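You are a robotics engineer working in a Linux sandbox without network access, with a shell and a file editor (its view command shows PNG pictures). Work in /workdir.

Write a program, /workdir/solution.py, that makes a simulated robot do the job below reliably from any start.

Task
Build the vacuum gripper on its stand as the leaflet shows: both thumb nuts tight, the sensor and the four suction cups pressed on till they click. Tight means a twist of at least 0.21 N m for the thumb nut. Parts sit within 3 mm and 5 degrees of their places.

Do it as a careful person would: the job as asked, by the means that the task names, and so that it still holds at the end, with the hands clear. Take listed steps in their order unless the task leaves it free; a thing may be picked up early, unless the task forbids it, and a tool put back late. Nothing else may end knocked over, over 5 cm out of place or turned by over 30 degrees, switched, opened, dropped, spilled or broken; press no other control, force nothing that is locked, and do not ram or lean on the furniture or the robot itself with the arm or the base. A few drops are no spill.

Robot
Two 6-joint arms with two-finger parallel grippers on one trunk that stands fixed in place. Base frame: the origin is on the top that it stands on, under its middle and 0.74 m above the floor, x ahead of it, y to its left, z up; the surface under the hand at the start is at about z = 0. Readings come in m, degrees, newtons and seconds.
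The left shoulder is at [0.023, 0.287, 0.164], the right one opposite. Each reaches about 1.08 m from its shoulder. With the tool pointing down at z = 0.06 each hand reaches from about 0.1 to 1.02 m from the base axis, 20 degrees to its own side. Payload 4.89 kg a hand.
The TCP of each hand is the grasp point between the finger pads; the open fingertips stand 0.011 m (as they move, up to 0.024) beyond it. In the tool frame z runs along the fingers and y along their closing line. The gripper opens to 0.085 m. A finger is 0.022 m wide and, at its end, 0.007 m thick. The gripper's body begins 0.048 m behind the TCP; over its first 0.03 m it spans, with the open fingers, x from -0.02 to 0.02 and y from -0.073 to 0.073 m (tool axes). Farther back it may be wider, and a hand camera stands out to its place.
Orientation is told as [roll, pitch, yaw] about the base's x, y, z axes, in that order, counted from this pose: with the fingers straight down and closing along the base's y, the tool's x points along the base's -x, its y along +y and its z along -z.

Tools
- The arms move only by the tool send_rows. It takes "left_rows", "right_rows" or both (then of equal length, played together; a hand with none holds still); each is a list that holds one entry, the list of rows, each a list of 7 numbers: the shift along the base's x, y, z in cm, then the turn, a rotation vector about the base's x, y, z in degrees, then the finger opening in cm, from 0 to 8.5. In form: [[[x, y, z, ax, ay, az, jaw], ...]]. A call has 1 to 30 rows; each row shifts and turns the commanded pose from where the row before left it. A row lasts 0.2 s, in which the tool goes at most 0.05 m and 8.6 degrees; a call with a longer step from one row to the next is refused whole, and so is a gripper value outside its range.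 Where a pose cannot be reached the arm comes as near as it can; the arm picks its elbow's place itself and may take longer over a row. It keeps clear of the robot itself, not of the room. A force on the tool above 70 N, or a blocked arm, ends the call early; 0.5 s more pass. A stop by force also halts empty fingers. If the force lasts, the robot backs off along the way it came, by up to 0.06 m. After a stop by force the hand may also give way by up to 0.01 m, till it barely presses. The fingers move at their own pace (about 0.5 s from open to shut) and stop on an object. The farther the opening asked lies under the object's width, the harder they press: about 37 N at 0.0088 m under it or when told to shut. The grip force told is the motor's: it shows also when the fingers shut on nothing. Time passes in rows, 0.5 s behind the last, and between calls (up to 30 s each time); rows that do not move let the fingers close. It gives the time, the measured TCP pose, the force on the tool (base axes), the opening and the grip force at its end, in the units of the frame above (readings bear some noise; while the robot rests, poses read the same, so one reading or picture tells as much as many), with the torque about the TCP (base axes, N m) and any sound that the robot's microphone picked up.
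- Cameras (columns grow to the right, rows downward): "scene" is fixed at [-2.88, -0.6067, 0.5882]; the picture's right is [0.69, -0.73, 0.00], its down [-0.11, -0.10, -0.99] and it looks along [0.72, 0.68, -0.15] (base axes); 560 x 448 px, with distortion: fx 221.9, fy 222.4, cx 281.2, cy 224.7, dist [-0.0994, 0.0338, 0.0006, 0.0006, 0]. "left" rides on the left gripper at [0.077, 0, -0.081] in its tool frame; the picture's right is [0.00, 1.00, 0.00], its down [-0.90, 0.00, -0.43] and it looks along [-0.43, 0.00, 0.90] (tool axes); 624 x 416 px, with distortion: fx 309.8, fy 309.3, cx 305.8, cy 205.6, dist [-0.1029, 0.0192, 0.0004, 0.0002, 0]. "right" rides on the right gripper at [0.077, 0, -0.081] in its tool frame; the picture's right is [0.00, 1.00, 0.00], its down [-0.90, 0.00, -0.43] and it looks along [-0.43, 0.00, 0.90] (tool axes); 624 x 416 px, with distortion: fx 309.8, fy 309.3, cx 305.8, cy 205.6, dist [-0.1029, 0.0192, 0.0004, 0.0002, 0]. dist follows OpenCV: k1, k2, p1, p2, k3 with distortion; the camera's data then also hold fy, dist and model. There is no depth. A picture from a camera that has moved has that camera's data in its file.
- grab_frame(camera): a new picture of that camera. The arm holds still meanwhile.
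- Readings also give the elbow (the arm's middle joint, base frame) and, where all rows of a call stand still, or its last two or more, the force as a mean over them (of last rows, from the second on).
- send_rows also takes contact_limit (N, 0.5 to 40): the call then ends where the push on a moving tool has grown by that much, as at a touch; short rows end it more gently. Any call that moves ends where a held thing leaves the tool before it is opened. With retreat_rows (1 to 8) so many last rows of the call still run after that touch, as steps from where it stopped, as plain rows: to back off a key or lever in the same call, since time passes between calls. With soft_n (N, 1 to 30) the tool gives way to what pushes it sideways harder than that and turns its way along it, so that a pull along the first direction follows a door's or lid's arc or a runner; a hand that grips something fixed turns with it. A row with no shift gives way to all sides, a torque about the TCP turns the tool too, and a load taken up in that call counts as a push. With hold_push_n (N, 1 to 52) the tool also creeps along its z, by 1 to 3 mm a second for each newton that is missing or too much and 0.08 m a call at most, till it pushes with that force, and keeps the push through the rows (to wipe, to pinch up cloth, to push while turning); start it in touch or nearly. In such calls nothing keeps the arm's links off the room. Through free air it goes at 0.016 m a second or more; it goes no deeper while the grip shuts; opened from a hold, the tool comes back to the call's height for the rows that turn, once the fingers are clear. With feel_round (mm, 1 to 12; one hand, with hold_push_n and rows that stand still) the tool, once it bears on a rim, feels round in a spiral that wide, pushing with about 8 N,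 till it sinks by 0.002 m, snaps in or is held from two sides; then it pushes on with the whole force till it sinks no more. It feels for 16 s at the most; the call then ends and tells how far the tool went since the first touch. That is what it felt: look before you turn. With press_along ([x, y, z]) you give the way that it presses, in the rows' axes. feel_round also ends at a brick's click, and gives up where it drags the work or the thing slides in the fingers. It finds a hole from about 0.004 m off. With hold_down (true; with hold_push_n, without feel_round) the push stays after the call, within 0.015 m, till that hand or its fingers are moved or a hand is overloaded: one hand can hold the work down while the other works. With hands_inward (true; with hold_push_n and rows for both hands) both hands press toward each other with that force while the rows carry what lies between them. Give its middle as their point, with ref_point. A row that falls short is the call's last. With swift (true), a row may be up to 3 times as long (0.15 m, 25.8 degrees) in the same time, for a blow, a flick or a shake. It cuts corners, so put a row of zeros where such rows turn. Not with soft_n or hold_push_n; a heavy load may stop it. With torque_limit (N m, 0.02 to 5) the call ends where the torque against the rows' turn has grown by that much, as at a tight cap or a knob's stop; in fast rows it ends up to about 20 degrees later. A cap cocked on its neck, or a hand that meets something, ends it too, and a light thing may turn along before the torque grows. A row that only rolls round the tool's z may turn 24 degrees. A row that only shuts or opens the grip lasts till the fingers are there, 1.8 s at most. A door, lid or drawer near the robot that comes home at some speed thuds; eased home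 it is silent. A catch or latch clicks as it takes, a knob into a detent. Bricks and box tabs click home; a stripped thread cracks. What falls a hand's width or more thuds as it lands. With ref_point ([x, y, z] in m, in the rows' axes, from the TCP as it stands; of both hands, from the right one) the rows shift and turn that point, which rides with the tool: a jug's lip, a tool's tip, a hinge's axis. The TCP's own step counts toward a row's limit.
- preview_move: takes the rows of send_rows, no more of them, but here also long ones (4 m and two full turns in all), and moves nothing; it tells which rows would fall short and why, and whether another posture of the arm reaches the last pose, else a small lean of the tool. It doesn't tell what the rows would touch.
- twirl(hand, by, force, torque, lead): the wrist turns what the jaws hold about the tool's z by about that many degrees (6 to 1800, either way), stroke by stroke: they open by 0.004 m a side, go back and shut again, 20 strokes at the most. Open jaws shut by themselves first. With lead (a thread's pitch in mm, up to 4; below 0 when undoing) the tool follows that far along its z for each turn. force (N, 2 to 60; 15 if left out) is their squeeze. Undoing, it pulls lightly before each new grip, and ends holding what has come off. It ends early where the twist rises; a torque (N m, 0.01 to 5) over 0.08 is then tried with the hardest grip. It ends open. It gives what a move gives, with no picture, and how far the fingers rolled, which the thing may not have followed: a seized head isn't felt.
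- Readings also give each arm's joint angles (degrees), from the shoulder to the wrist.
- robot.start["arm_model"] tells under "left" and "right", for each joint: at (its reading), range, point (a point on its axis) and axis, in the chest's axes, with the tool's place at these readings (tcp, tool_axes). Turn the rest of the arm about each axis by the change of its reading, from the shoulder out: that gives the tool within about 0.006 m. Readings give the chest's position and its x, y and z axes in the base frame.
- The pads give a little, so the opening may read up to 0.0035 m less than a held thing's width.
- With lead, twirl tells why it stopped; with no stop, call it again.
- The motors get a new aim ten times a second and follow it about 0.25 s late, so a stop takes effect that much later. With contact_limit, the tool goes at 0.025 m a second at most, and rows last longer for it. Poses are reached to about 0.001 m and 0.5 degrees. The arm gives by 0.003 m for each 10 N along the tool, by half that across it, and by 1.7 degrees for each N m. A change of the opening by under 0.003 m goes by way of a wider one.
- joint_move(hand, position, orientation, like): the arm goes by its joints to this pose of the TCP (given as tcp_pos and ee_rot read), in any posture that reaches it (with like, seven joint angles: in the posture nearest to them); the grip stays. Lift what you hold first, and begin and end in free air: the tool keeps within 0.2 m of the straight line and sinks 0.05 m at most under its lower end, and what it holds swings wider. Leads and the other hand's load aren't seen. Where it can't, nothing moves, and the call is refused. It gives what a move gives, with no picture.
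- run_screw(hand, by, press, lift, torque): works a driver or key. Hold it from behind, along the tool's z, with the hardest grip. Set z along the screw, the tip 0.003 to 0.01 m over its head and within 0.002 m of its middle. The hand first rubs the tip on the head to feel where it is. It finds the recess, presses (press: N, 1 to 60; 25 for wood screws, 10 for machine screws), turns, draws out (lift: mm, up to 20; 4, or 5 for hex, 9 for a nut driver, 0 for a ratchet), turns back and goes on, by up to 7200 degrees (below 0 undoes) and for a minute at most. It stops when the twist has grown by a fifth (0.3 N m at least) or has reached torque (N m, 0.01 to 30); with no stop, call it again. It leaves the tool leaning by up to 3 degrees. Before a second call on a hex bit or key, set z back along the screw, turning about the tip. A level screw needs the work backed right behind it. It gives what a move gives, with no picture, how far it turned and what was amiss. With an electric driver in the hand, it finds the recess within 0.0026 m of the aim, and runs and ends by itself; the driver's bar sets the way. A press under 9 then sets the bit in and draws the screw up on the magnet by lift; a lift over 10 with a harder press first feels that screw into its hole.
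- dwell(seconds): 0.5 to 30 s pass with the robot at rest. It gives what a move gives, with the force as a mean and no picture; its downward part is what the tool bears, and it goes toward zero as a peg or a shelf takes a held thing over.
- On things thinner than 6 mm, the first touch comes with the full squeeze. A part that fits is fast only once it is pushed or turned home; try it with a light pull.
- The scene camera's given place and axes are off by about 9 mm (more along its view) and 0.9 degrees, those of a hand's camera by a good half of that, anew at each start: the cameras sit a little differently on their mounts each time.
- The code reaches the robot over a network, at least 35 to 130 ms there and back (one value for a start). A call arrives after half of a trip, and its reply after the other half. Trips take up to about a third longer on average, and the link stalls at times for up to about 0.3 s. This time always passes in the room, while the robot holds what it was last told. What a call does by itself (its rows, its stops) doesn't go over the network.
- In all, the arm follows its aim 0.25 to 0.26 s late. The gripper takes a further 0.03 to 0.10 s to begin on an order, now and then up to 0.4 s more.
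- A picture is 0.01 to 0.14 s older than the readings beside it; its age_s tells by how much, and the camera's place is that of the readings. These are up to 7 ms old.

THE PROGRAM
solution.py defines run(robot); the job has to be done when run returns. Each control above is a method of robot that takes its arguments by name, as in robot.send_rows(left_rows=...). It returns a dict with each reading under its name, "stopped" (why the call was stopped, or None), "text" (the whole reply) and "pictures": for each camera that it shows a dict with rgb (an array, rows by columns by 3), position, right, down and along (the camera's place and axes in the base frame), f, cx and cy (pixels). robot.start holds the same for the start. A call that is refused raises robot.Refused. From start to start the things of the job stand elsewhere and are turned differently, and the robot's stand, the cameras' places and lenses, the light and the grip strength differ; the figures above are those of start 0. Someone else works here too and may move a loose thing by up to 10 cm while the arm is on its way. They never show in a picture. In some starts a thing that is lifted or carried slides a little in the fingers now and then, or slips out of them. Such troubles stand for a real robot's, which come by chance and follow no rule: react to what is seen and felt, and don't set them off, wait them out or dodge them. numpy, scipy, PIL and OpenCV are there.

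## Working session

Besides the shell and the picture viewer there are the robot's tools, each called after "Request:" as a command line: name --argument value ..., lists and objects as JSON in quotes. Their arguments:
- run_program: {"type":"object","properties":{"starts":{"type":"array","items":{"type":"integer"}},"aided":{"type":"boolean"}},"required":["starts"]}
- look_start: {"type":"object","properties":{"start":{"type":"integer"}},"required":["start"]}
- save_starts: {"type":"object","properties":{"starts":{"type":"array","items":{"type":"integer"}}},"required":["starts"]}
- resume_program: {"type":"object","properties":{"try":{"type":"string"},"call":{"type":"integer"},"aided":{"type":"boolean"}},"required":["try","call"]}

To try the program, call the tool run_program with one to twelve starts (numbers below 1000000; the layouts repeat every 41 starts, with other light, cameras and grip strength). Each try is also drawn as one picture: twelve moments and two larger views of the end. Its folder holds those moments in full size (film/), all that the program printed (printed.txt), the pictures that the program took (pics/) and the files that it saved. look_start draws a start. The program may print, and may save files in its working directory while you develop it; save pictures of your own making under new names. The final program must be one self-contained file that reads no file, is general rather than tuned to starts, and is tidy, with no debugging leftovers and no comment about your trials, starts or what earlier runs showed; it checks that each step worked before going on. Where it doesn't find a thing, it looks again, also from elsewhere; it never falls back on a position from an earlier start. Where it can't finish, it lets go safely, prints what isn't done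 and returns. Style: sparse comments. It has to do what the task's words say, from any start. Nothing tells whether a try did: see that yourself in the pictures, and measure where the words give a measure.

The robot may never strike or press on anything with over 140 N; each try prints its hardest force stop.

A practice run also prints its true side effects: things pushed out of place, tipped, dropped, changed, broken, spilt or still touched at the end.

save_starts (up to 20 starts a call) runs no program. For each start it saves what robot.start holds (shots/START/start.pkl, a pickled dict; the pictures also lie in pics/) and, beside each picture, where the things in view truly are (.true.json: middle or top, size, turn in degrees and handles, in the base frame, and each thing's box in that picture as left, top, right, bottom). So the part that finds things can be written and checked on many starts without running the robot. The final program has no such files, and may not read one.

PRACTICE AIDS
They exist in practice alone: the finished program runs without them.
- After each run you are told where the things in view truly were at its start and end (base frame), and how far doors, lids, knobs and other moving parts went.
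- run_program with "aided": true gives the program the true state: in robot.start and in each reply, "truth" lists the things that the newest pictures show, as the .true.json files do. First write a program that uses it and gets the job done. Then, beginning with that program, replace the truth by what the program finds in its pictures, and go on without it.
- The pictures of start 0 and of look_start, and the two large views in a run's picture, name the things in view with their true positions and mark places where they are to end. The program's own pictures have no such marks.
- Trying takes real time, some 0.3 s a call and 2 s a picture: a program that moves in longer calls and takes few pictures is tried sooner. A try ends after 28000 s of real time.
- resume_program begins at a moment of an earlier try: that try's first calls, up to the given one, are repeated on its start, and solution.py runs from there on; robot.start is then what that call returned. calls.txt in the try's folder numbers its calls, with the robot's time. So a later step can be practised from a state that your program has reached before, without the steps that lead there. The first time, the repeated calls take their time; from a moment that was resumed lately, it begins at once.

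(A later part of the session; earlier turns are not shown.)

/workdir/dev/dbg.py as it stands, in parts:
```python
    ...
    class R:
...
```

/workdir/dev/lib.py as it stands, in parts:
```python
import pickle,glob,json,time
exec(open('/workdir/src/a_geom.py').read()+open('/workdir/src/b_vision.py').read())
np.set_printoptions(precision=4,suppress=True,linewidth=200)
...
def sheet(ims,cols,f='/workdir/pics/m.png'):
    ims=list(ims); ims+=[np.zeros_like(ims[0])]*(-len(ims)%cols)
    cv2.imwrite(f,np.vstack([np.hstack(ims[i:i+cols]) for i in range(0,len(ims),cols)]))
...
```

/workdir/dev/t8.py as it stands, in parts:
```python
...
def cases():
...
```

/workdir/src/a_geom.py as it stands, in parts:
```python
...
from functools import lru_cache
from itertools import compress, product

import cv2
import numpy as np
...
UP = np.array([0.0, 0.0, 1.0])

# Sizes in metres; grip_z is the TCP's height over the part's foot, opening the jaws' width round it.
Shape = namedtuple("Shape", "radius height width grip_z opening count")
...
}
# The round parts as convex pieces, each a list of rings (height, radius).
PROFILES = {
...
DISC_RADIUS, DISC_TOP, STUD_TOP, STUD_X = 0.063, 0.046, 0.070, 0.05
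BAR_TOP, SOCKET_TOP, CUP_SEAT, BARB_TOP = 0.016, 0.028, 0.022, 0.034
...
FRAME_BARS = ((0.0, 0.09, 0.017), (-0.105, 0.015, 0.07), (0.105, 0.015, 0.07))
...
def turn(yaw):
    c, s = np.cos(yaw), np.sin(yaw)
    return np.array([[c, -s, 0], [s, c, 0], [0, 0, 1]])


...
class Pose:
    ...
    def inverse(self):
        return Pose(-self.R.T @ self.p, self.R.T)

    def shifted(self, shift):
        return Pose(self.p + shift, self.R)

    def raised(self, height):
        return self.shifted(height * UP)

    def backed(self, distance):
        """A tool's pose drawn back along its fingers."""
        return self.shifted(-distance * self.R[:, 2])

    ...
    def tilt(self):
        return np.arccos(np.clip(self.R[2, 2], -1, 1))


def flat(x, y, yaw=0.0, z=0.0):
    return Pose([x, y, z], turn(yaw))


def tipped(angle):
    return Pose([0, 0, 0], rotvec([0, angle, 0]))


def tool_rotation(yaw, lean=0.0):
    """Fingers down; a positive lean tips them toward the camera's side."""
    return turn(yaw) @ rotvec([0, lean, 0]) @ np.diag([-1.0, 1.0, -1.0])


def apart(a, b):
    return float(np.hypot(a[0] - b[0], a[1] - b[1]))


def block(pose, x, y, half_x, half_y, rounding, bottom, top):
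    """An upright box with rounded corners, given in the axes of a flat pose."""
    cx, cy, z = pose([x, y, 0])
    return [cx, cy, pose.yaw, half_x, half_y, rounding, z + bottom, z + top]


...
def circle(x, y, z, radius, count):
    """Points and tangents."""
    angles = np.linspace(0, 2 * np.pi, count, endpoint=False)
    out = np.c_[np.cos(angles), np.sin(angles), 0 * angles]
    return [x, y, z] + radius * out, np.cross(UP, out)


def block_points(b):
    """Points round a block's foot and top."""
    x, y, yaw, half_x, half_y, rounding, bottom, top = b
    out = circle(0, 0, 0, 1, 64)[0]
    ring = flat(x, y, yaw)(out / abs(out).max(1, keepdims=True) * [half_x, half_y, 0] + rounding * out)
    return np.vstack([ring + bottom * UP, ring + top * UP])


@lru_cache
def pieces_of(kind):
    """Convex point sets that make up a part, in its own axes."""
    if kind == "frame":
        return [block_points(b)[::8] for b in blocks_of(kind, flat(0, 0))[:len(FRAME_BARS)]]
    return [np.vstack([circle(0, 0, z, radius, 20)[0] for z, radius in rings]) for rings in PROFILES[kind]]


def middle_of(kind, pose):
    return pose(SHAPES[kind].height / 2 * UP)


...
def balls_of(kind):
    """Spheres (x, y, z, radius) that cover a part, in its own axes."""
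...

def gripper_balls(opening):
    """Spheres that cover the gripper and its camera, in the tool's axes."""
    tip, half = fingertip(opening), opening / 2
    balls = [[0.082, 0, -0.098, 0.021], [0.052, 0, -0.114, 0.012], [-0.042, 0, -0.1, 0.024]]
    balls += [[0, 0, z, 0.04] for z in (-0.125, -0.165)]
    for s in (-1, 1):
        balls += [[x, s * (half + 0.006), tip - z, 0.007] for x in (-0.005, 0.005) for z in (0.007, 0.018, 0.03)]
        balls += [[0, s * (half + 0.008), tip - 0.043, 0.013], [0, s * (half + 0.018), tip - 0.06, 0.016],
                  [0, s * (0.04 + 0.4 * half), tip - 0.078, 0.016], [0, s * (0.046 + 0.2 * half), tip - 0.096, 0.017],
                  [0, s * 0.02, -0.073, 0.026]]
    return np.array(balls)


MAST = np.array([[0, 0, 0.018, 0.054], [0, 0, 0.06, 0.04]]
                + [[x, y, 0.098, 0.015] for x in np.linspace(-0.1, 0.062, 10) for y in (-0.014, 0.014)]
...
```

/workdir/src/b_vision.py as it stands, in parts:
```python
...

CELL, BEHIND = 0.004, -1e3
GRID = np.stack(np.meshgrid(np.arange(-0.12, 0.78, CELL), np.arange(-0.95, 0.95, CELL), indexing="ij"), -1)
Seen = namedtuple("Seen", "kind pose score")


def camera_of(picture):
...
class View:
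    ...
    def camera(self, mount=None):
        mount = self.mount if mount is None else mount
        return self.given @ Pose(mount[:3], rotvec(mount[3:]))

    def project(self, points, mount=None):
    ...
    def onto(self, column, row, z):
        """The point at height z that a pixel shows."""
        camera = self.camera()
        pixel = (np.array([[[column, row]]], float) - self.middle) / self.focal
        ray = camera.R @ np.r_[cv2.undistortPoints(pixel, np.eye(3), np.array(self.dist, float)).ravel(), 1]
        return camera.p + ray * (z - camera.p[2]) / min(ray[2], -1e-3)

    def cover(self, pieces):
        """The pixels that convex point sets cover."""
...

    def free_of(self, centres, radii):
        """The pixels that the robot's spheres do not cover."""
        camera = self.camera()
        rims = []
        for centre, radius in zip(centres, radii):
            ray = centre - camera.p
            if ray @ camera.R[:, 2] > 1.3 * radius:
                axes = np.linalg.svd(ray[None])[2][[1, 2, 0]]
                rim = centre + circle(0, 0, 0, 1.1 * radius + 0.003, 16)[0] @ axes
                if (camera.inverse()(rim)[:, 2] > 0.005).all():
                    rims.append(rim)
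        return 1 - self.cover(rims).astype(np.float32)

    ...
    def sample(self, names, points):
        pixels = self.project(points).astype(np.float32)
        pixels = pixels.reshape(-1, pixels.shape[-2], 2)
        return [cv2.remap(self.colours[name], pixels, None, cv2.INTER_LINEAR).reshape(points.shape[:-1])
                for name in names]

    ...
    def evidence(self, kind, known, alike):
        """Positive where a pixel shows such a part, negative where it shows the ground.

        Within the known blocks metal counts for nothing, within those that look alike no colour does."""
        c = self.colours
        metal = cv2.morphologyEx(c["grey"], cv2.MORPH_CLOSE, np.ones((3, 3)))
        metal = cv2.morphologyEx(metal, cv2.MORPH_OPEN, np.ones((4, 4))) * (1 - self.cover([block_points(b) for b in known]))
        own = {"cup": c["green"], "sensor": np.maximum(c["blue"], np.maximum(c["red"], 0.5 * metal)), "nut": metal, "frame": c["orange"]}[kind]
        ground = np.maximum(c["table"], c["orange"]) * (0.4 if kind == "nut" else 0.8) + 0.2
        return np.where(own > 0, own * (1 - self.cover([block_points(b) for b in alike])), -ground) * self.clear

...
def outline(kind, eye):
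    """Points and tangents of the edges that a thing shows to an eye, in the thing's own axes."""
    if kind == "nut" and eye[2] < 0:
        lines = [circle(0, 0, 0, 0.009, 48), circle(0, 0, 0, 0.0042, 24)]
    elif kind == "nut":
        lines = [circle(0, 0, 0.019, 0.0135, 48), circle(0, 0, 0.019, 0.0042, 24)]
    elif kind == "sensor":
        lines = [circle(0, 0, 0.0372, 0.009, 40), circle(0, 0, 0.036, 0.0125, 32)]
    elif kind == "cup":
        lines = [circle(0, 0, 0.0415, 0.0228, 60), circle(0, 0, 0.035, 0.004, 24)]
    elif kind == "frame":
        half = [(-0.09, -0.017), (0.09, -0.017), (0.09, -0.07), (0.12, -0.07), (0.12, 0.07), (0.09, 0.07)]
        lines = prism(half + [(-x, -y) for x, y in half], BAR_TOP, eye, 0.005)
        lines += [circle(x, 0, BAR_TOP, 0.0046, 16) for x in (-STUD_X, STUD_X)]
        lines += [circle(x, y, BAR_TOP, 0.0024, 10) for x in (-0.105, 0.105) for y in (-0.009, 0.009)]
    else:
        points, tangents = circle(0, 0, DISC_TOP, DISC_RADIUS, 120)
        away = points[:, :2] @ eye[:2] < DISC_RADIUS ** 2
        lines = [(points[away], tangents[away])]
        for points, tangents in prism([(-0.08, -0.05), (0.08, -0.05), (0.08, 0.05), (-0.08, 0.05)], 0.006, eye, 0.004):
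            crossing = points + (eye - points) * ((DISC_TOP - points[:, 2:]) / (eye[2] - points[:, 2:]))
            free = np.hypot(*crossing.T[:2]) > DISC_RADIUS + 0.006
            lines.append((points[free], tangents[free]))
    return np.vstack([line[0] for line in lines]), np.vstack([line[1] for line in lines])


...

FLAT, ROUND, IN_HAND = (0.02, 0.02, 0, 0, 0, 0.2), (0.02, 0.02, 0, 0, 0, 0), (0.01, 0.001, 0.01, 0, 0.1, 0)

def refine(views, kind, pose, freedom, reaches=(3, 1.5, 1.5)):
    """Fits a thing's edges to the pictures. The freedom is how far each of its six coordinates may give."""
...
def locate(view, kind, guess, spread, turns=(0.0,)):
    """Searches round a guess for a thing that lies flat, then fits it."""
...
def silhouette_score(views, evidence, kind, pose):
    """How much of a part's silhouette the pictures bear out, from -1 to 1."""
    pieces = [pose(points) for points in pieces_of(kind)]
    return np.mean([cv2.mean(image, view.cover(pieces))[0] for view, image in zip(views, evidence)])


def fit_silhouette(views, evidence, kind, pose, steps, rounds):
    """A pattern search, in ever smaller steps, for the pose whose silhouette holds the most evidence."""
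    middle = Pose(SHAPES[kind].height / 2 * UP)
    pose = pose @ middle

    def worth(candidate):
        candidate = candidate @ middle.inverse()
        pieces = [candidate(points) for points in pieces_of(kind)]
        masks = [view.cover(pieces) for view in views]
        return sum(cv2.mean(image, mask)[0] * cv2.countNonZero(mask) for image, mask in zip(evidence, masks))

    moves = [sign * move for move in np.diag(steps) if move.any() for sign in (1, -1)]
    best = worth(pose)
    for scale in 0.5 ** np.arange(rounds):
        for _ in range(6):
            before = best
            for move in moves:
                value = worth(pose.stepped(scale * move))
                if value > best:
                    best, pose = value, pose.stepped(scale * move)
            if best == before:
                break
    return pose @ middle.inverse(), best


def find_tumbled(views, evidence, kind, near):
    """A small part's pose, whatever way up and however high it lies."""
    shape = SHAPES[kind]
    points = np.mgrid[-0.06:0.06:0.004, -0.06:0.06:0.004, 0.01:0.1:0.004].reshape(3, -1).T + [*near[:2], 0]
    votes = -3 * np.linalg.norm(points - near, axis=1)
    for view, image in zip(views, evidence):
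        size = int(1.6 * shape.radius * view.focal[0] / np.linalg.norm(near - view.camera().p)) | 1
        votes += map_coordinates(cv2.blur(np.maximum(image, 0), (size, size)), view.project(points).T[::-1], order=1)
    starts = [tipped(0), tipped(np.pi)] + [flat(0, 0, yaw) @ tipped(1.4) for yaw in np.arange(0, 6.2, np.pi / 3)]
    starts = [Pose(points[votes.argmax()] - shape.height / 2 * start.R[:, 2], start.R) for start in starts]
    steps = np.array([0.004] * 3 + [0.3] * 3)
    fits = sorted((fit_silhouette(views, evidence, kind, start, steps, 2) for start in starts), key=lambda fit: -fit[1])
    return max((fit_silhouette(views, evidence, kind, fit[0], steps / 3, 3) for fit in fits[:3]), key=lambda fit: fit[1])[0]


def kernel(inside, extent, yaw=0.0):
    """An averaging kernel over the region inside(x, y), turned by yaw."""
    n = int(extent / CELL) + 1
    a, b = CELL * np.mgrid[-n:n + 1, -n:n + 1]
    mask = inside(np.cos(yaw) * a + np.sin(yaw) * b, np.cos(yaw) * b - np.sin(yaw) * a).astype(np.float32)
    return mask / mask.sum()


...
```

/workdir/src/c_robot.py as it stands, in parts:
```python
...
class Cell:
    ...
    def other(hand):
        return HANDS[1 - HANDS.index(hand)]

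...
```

View /workdir/pics/m.png

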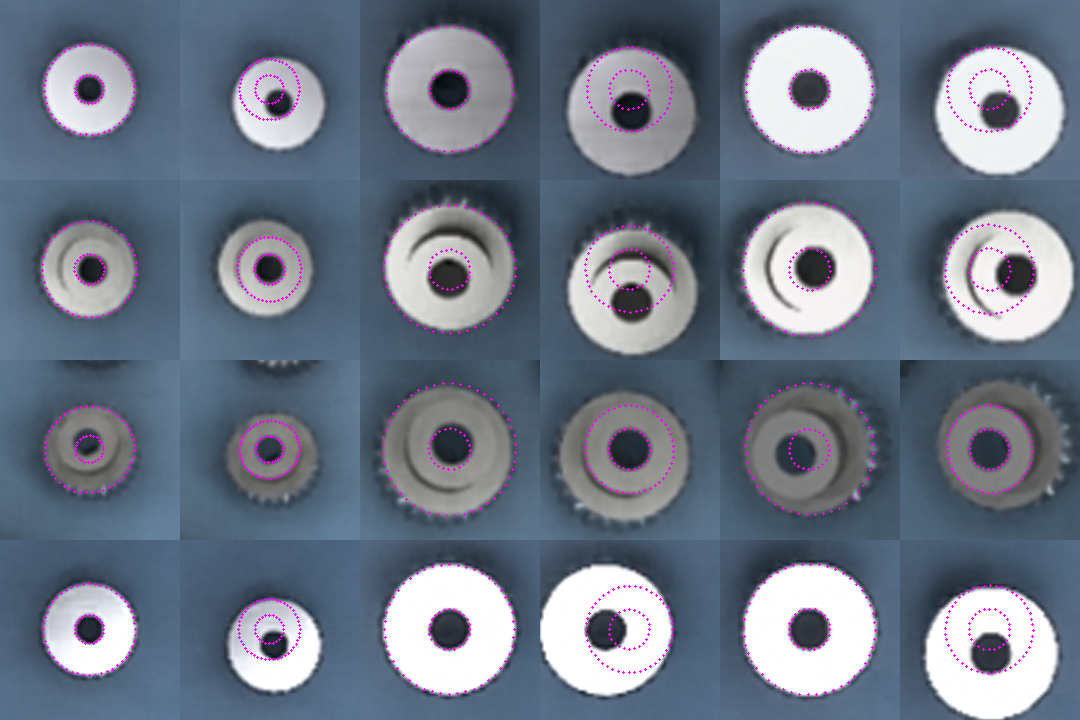

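```bash
cd /workdir && mkdir -p bak && cp -r src bak/src_022 && python3 - <<'E'
p='src/a_geom.py'; s=open(p).read()
a=s.index('# Sizes in metres;'); b=s.index('# The round parts as convex')
s=s[:a]+'''# Sizes in metres. A part is held at the height "hold" of its axis, with the TCP "back" behind that place.
# The tilts (degrees) are those at which it can rest.
Shape = namedtuple("Shape", "radius height hold back count tilts")
SHAPES = {
    "frame": Shape(0.139, 0.034, 0.0125, 0.015, 1, (0,)),
    "nut": Shape(0.015, 0.019, 0.017, 0.012, 2, (0, 50, 90, 180)),
    "sensor": Shape(0.0125, 0.038, 0.027, 0.009, 1, (0, 90, 180)),
    "cup": Shape(0.023, 0.042, 0.031, 0.004, 4, (0, 64, 84, 180)),
}
'''+s[b:]
s=s.replace('''        return np.arccos(np.clip(self.R[2, 2], -1, 1))
''','''        return np.arccos(np.clip(self.R[2, 2], -1, 1))

    @property
    def upright(self):
        return self.tilt < 0.01
''')
a=s.index('def middle_of('); b=s.index('    if kind == "frame":\n        return ([block(pose, x, 0, hx')
s=s[:a]+'''def points_of(kind, pose):
    return pose(np.vstack(pieces_of(kind)))


def middle_of(kind, pose):
    return pose(SHAPES[kind].height / 2 * UP)


def laid(kind, pose, level=0.0):
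    """The pose raised or lowered until the part touches that level."""
    return pose.raised(level - points_of(kind, pose)[:, 2].min())


def overturned(kind, pose):
    return pose @ tipped(np.pi).raised(SHAPES[kind].height)


def blocks_of(kind, pose):
    if not pose.upright:
        if kind == "frame":
            return [block(flat(*pose(ball[:3])[:2]), 0, 0, 0, 0, ball[3], 0, pose(ball[:3])[2] + ball[3])
                    for ball in balls_of(kind)]
        points = points_of(kind, pose)
        middle, size, angle = cv2.minAreaRect(points[:, :2].astype(np.float32))
        half_x, half_y = np.array(size) / 2 - 0.006
        return [block(flat(*middle, np.radians(angle)), 0, 0, half_x, half_y, 0.006, 0, points[:, 2].max())]
'''+s[b:]
s=s.replace('''def gripper_balls(opening):''','''@lru_cache
def gripper_balls(opening):''')
s=s.replace('''MAST = np.array(''','''def span(kind, held):
    """The width of a part between the fingers, for its pose in the tool's axes."""
    return 2 * FRAME_BARS[0][2] if kind == "frame" else round(np.ptp(points_of(kind, held)[:, 1]), 3)


def opening_for(kind, held):
    return span(kind, held) + 0.021


def ways_up(part, tool):
    """The directions that point up when a held part is upright, on its side and upside down."""
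    axis, fingers = part.R[:, 2], tool.R[:, 2]
    side = axis * (axis @ fingers) - fingers
    return axis, side / (np.linalg.norm(side) + 1e-6), -axis


def way_up(pose):
    return int(np.digitize(pose.tilt, (0.6, 2.4)))


def best_rest(kind, held):
    """The most nearly upright pose in which a part that is held like this can be set down at the origin."""
    balls = gripper_balls(span(kind, held))
    for up in ways_up(held, flat(0, 0)):
        room = (balls[:, :3] @ up - balls[:, 3]).min() - (points_of(kind, held) @ up).min()
        if up[2] < -0.4 and room > 0.002:
            break
    x, y, z = held.R.T @ up
    pose = tipped(-np.arctan2(np.hypot(x, y), z)) @ flat(0, 0, -np.arctan2(y, x))
    return laid(kind, pose.shifted(-middle_of(kind, pose)))


def grasp_of(kind, pose, yaw=0.0, lean=0.0):
    """The tool's pose on a part. The fingertips clear the ground now and after the part's next quarter turn."""
    shape, points = SHAPES[kind], points_of(kind, pose)
    level = pose.R if kind == "frame" or pose.upright else turn(np.arctan2(*pose.R[1::-1, 2]))
    tool = Pose(pose(shape.hold * UP), level @ tool_rotation(yaw, lean)).backed(shape.back)
    across = (points - tool.p) @ tool.R[:, 1]
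    tool = tool.shifted(tool.R[:, 1] * (across.min() + across.max()) / 2)
    for up in (level[:, 2], ways_up(pose, tool)[max(way_up(pose) - 1, 0)]):
        lack = (points @ up).min() + 0.0035 - (tool([[-0.011, 0, 0.024], [0.011, 0, 0.024]]) @ up).min()
        tool = tool.shifted(max(lack, 0) * up)
    return tool


MAST = np.array(''')
open(p,'w').write(s)

p='src/b_vision.py'; s=open(p).read()
s=s.replace('''lines = [circle(0, 0, 0, 0.009, 48), circle(0, 0, 0, 0.0042, 24)]''','''lines = [circle(0, 0, 0.007, 0.0135, 40), circle(0, 0, 0, 0.009, 16), circle(0, 0, 0, 0.0042, 24)]''')
s=s.replace('''FLAT, ROUND, IN_HAND = (0.02, 0.02, 0, 0, 0, 0.2), (0.02, 0.02, 0, 0, 0, 0), (0.01, 0.001, 0.01, 0, 0.1, 0)''',
'''ROUND, FLAT, FREE = (0.02, 0.02, 0, 0, 0, 0), (0.02, 0.02, 0, 0, 0, 0.2), (0.02, 0.02, 0.02, 0.2, 0.2, 0.2)''')
a=s.index('def find_tumbled('); b=s.index('def kernel(')
s=s[:a]+'''def lies_overturned(views, nut):
    """A nut's silhouette is much the same either way up; its edges are not."""
    fits = [sum(locate(view, "nut", pose, 0.006)[1] for view in views) for pose in (nut, overturned("nut", nut))]
    return fits[1] > fits[0]


def find_fallen(views, evidence, kind, near):
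    """A part's pose, whatever way up and however high it lies."""
    shape = SHAPES[kind]
    points = np.mgrid[-0.06:0.06:0.004, -0.06:0.06:0.004, 0.01:0.1:0.004].reshape(3, -1).T + [*near[:2], 0]
    votes = -2 * np.linalg.norm(points - near, axis=1)
    for view, image in zip(views, evidence):
        size = int(1.6 * shape.radius * view.focal[0] / np.linalg.norm(near - view.camera().p)) | 1
        votes += map_coordinates(cv2.blur(np.maximum(image, 0), (size, size)), view.project(points).T[::-1], order=1)
    starts = [flat(0, 0, yaw) @ tipped(np.radians(tilt)) for tilt in shape.tilts
              for yaw in np.arange(8 if tilt % 180 or kind == "frame" else 1) * np.pi / 4]
    starts = [start.shifted(points[votes.argmax()] - middle_of(kind, start)) for start in starts]
    steps = np.array([0.01, 0.01, 0.01, 0.1, 0.1, 0.2] if kind == "frame" else [0.004, 0.004, 0.004, 0, 0, 0.3])
    fits = sorted((fit_silhouette(views, evidence, kind, start, steps, 2) for start in starts), key=lambda fit: -fit[1])
    pose = max((fit_silhouette(views, evidence, kind, fit[0], steps / 3, 3) for fit in fits[:4]),
               key=lambda fit: fit[1])[0]
    if kind == "frame":
        pose = refine(views, kind, pose, FREE, (6, 3, 1.5))[0]
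        pose = flat(*pose.p[:2], pose.yaw, pose.p[2]) if pose.tilt < 0.03 else pose
    nearest = min((laid(kind, pose, level) for level in LEVELS), key=lambda other: abs(other.p[2] - pose.p[2]))
    if abs(nearest.p[2] - pose.p[2]) < (0.003 if kind == "frame" else 0.007) or nearest.p[2] > pose.p[2] < 0:
        pose = fit_silhouette(views, evidence, kind, nearest, steps * [1, 1, 0, 0, 0, 1] / 3, 3)[0]
    if kind == "nut" and abs(pose.R[2, 2]) > 0.99 and lies_overturned(views, pose):
        pose = overturned(kind, pose)
    return pose


def stands_out(views, evidence, kind, pose):
    """Whether the pictures show the part's colour within its silhouette and little of it just outside."""
    middle = middle_of(kind, pose)
    rims = [view.cover([middle + 1.7 * (points_of(kind, pose) - middle)])
            - view.cover([middle + 1.2 * (points_of(kind, pose) - middle)]) for view in views]
    outside = np.mean([cv2.mean(np.maximum(image, 0), rim)[0] for image, rim in zip(evidence, rims)])
    return silhouette_score(views, evidence, kind, pose) - outside > 0.3


def find_patches(view, image, kind):
    """Places where the evidence shows something of about a part's size."""
    mask = cv2.morphologyEx((image > 0.6).astype(np.uint8), cv2.MORPH_OPEN, np.ones((3, 3)))
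    _, _, stats, centres = cv2.connectedComponentsWithStats(cv2.dilate(mask, np.ones((3, 3))))
    for area, centre in zip(stats[1:, cv2.CC_STAT_AREA], centres[1:]):
        point = view.onto(*centre, 0.018)
        if area > 40 and -0.15 < point[0] < 0.76 and abs(point[1]) < 0.85:
            expected = view.cover([piece + point * [1, 1, 0] for piece in pieces_of(kind)]).sum()
            around = view.sample(["table", "orange"], circle(*point, SHAPES[kind].radius + 0.015, 48)[0])
            if 0.2 * expected < area < 2.5 * expected and (kind != "nut" or sum(around).mean() > 0.35):
                yield point


'''+s[b:]
s=s.replace('CELL, BEHIND = 0.004, -1e3\n','CELL, BEHIND = 0.004, -1e3\nLEVELS = (0.0, BAR_TOP, DISC_TOP, DISC_TOP + BAR_TOP)\n')
s=s.replace('''        metal = cv2.morphologyEx(metal, cv2.MORPH_OPEN, np.ones((4, 4))) * (1 - self.cover([block_points(b) for b in known]))
        own = {"cup": c["green"], "sensor": np.maximum(c["blue"], np.maximum(c["red"], 0.5 * metal)), "nut": metal, "frame": c["orange"]}[kind]
''','''        metal = cv2.morphologyEx(metal, cv2.MORPH_OPEN, np.ones((4, 4))) * self.beside(known)
        own = {"cup": c["green"], "sensor": np.max([c["blue"], c["red"], 0.5 * metal], 0),
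               "nut": metal, "frame": c["orange"]}[kind]
''').replace('''own * (1 - self.cover([block_points(b) for b in alike])), -ground)''','''own * self.beside(alike), -ground)''')
s=s.replace('''    def free_of(self, centres''','''    def beside(self, blocks):
        return 1 - self.cover([block_points(b) for b in blocks]) if blocks else 1

    def free_of(self, centres''')
open(p,'w').write(s)
E
cat > dev/t12.py <<'E'
exec(open('/workdir/dev/t8.py').read().split("if __name__")[0])
ims=[]
for s,k,t,vs,known,alike in cases():
    if len(vs)<2 or (len(sys.argv)>1 and k not in sys.argv[1:]): continue
    t0=time.time(); ev=[v.evidence(k,known,alike) for v in vs]
    P=find_fallen(vs,ev,k,np.r_[t['centre'][:2],0.015]+[0.01,-0.008,0]); a=P.R[:,2]
    pat=[[int(1e3*apart(p,t['centre'])) for p in find_patches(v,e,k)] for v,e in zip(vs,ev)]
    print(s,k,len(vs),'true',t['tilt'],t['yaw'],'| tilt',round(np.degrees(P.tilt)),'head',round(np.degrees(np.arctan2(a[1],a[0]))),'err',((middle_of(k,P)-t['centre'])*1e3).round(1),'sc',round(silhouette_score(vs,ev,k,P),2),stands_out(vs,ev,k,P),round(time.time()-t0,1),'s',pat)
    if t['tilt'] or t['centre'][2]>0.03:
      for v,e in zip(vs[-2:],ev[-2:]):
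        c=v.project(np.array(t['centre'])); sc=1.6; half=45; M=np.array([[sc,0,-sc*(c[0]-half)],[0,sc,-sc*(c[1]-half)]])
        for im in(v.rgb[...,::-1].astype(np.uint8),np.dstack([(127+127*e).astype(np.uint8)]*3)):
            im=cv2.warpAffine(im,M,(144,144)); m=cv2.warpAffine(v.cover([P(p) for p in pieces_of(k)]),M,(144,144))
            cv2.drawContours(im,cv2.findContours(m,0,1)[0],-1,(255,0,255),1); ims.append(im)
sheet(ims,8)
E
python3 dev/t12.py
```

```text
5 sensor 3 true 90 124.0 | tilt 90 head -147 err [-0.3  0.  -0.5] sc 0.73 True 2.1 s [[6], [6], [6]]
5 nut 3 true 0 92.0 | tilt 0 head 0 err [ 0.3  0.3 -0.5] sc 0.86 True 2.8 s [[1, 402], [1], [0]]
5 cup 2 true 180 -12.0 | tilt 180 head 3 err [-0.7 -0.7 -0.5] sc 1.0 True 1.8 s [[1], [1]]
5 cup 3 true 0 140.0 | tilt 0 head 0 err [0.3 0.  0. ] sc 0.97 True 3.2 s [[1], [3], [2]]
5 cup 3 true 0 31.0 | tilt 0 head 0 err [-0.3  0.3  0. ] sc 0.97 True 4.0 s [[1], [3], [5]]
6 cup 3 true 0 -64.0 | tilt 0 head 0 err [ 0.7 -0.7  0. ] sc 0.98 True 2.6 s [[2], [4], [0]]
6 cup 3 true 0 9.0 | tilt 0 head 0 err [0. 0. 0.] sc 0.98 True 2.7 s [[2], [4], [0]]
6 cup 3 true 0 160.0 | tilt 0 head 0 err [0.7 0.  0. ] sc 0.98 True 2.7 s [[2], [3], [0]]
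6 sensor 3 true 90 -112.0 | tilt 90 head -27 err [ 1.  -0.3 -0.5] sc 0.6 True 1.6 s [[6], [2], [5]]
6 nut 3 true 180 60.0 | tilt 50 head 11 err [-2.  1.  3.] sc 0.79 True 2.2 s [[1, 410], [2], [2]]
6 nut 3 true 180 146.0 | tilt 50 head 56 err [-1.  -1.3  3. ] sc 0.7 True 2.3 s [[0], [1], [2]]
6 cup 3 true 0 177.0 | tilt 0 head 0 err [-0.3 -0.7  0. ] sc 0.97 True 3.0 s [[1], [5], [1]]
7 cup 3 true 0 -71.0 | tilt 0 head 0 err [-0.7  0.7  0. ] sc 0.97 True 2.5 s [[0], [2], [10]]
7 sensor 3 true 0 81.0 | tilt 0 head 0 err [-0.7  1.   0. ] sc 0.9 True 2.4 s [[10], [14], [5]]
7 cup 3 true 0 99.0 | tilt 0 head 0 err [-0.7  0.3  0. ] sc 0.97 True 2.9 s [[1], [3], [2]]
7 cup 3 true 180 -151.0 | tilt 180 head 17 err [-1.3  0.7 -0.5] sc 0.97 True 3.1 s [[2], [3], [3]]
7 nut 3 true 90 -175.0 | tilt 90 head 95 err [ 1.   0.  -0.2] sc 0.95 True 3.4 s [[280, 1], [2], [1]]
7 cup 3 true 0 56.0 | tilt 0 head 0 err [-0.3  0.3  0. ] sc 0.97 True 4.5 s [[1], [3], [2]]
9 cup 3 true 0 -140.0 | tilt 0 head 0 err [-0.3  0.7 -0. ] sc 0.97 True 3.3 s [[1], [1], [3]]
9 sensor 2 true 90 117.0 | tilt 90 head 26 err [-12.   -5.3  -0.5] sc 0.59 True 0.8 s [[7], [5]]
9 cup 3 true 0 146.0 | tilt 0 head 0 err [-0.3  0.3  0. ] sc 0.97 True 3.4 s [[2], [1], [4]]
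9 cup 3 true 63 109.0 | tilt 64 head 1 err [ 0.  -0.3 -1. ] sc 1.0 True 3.7 s [[3], [3], [3]]
9 nut 3 true 90 160.0 | tilt 90 head -118 err [ 2.   8.  -8.3] sc 0.51 True 2.7 s [[424, 2], [2], [2]]
9 nut 3 true 0 -115.0 | tilt 0 head 0 err [ 0.3 -0.3 -0.5] sc 0.88 True 2.7 s [[274, 0], [1], [0]]
```

View /workdir/pics/m.png

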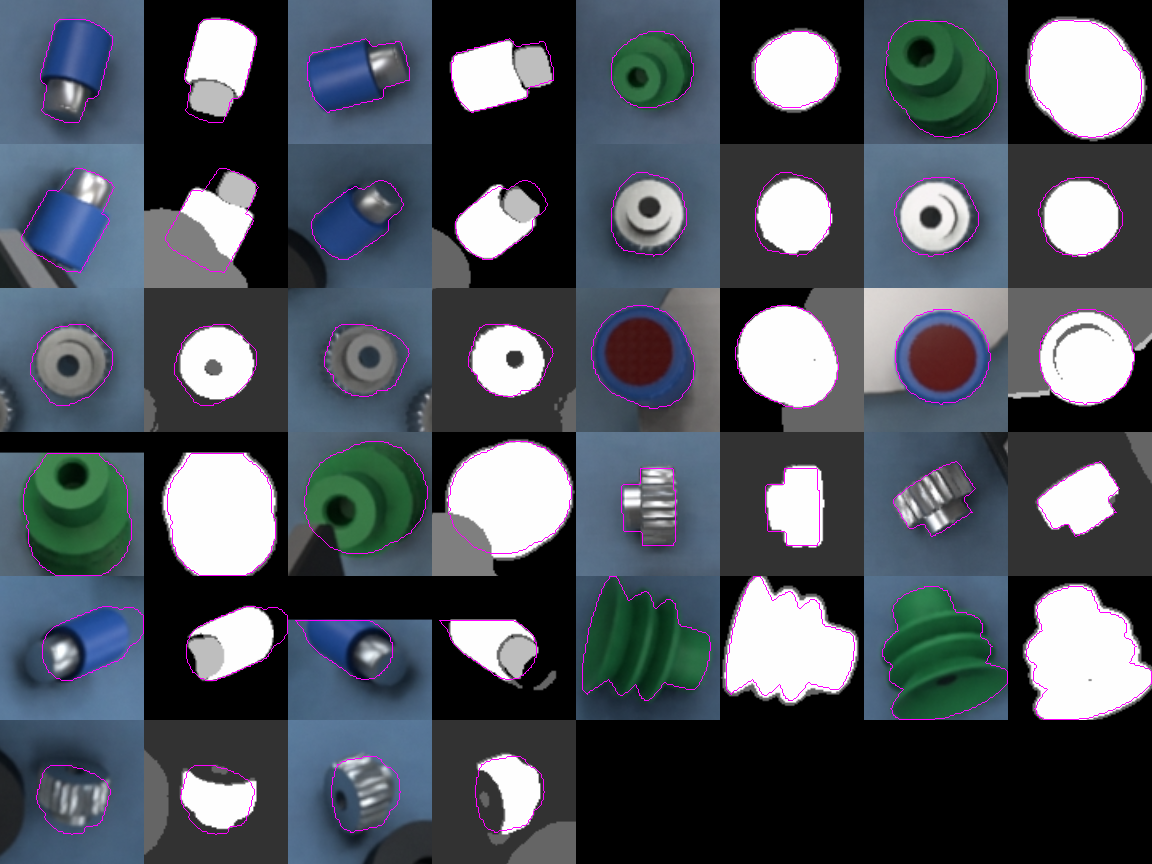

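```bash
cd /workdir && python3 - <<'E'
p='src/a_geom.py'; s=open(p).read()
s=s.replace('(0, 50, 90, 180)','(0, 90, 180)')
open(p,'w').write(s)
p='src/b_vision.py'; s=open(p).read()
a=s.index('def find_fallen('); b=s.index('def stands_out(')
s=s[:a]+'''def find_fallen(views, evidence, kind, near, levels):
    """A part's pose, whatever way up it lies on one of the levels. The frame may lie askew on other things."""
    shape = SHAPES[kind]
    spots = np.mgrid[-0.06:0.06:0.003, -0.06:0.06:0.003, 0:1].reshape(3, -1).T + [*near[:2], 0]
    sizes = [int(1.6 * shape.radius * view.focal[0] / np.linalg.norm(near - view.camera().p)) | 1 for view in views]
    blurred = [cv2.blur(np.maximum(image, 0), (size, size)) for image, size in zip(evidence, sizes)]
    steps = np.array([0.01, 0.01, 0, 0, 0, 0.2] if kind == "frame" else [0.004, 0.004, 0, 0, 0, 0.3])
    fits = []
    for level in levels:
        points = spots + (level + shape.height / 2) * UP
        votes = sum(map_coordinates(image, view.project(points).T[::-1], order=1) for view, image in zip(views, blurred))
        point = points[(votes - 2 * np.linalg.norm(points - near, axis=1)).argmax()]
        for tilt in shape.tilts:
            for yaw in np.arange(8 if tilt % 180 or kind == "frame" else 1) * np.pi / 4:
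                pose = flat(0, 0, yaw) @ tipped(np.radians(tilt))
                pose = laid(kind, pose.shifted(point - middle_of(kind, pose)), level)
                fits.append(fit_silhouette(views, evidence, kind, pose, steps, 2))
    fits = [fit_silhouette(views, evidence, kind, pose, steps / 3, 3) for _, pose in sorted(fits, key=first)[-4:]]
    worth, pose = max(fits, key=first)
    if kind == "frame":
        askew = fit_silhouette(views, evidence, kind, pose, np.array([0.006] * 3 + [0.1] * 3), 4)[1]
        fits = [refine(views, kind, *start, (6, 3, 1.5)) for start in ((pose, FLAT), (askew, FREE))]
        return fits[fits[1][1] > fits[0][1] + 0.1][0]
    if kind == "nut" and way_up(pose) != 1 and lies_overturned(views, pose):
        return overturned(kind, pose)
    return pose


'''+s[b:]
s=s.replace("    return pose @ middle.inverse(), best\n","    return best, pose @ middle.inverse()\n")
s=s.replace("    worth, pose = max(fits, key=first)\n","    pose = max(fits, key=first)[1]\n")
s=s.replace('LEVELS = (0.0, BAR_TOP, DISC_TOP, DISC_TOP + BAR_TOP)\n','')
s=s.replace('Seen = namedtuple("Seen", "kind pose score")\n','Seen = namedtuple("Seen", "kind pose score")\nfirst = itemgetter(0)\n')
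open(p,'w').write(s)
p='src/a_geom.py'; s=open(p).read()
s=s.replace('from itertools import compress, product\n','from itertools import compress, product\nfrom operator import itemgetter\n')
open(p,'w').write(s)
E
sed -i 's/+\[0.01,-0.008,0\]); a=P/+[0.01,-0.008,0],(0,0.046)); a=P/' dev/t12.py; python3 dev/t12.py nut sensor
```

```text
5 sensor 3 true 90 124.0 | tilt 90 head -147 err [-0.3 -0.  -0.5] sc 0.74 True 2.4 s [[6], [6], [6]]
5 nut 3 true 0 92.0 | tilt 0 head 0 err [ 0.3  0.3 -0.5] sc 0.86 True 2.8 s [[1, 402], [1], [0]]
6 sensor 3 true 90 -112.0 | tilt 90 head -28 err [ 1.  -0.3 -0.5] sc 0.6 True 2.8 s [[6], [2], [5]]
6 nut 3 true 180 60.0 | tilt 180 head 23 err [ 0.  -0.3 -0.5] sc 0.86 True 2.6 s [[1, 410], [2], [2]]
6 nut 3 true 180 146.0 | tilt 180 head 3 err [ 1.7 -0.7 -0.5] sc 0.71 True 2.9 s [[0], [1], [2]]
7 sensor 3 true 0 81.0 | tilt 0 head 0 err [-0.7  1.   0. ] sc 0.9 True 2.2 s [[10], [14], [5]]
7 nut 3 true 90 -175.0 | tilt 90 head 96 err [ 1.   0.3 -0.2] sc 0.95 True 2.4 s [[280, 1], [2], [1]]
9 sensor 2 true 90 117.0 | tilt 90 head 24 err [-11.7  -5.   -0.5] sc 0.58 True 1.6 s [[7], [5]]
9 nut 3 true 90 160.0 | tilt 90 head -124 err [ 1.7  3.  -0.2] sc 0.46 True 2.2 s [[424, 2], [2], [2]]
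9 nut 3 true 0 -115.0 | tilt 0 head 0 err [ 0.3  0.  -0.5] sc 0.88 True 2.7 s [[274, 0], [1], [0]]
```

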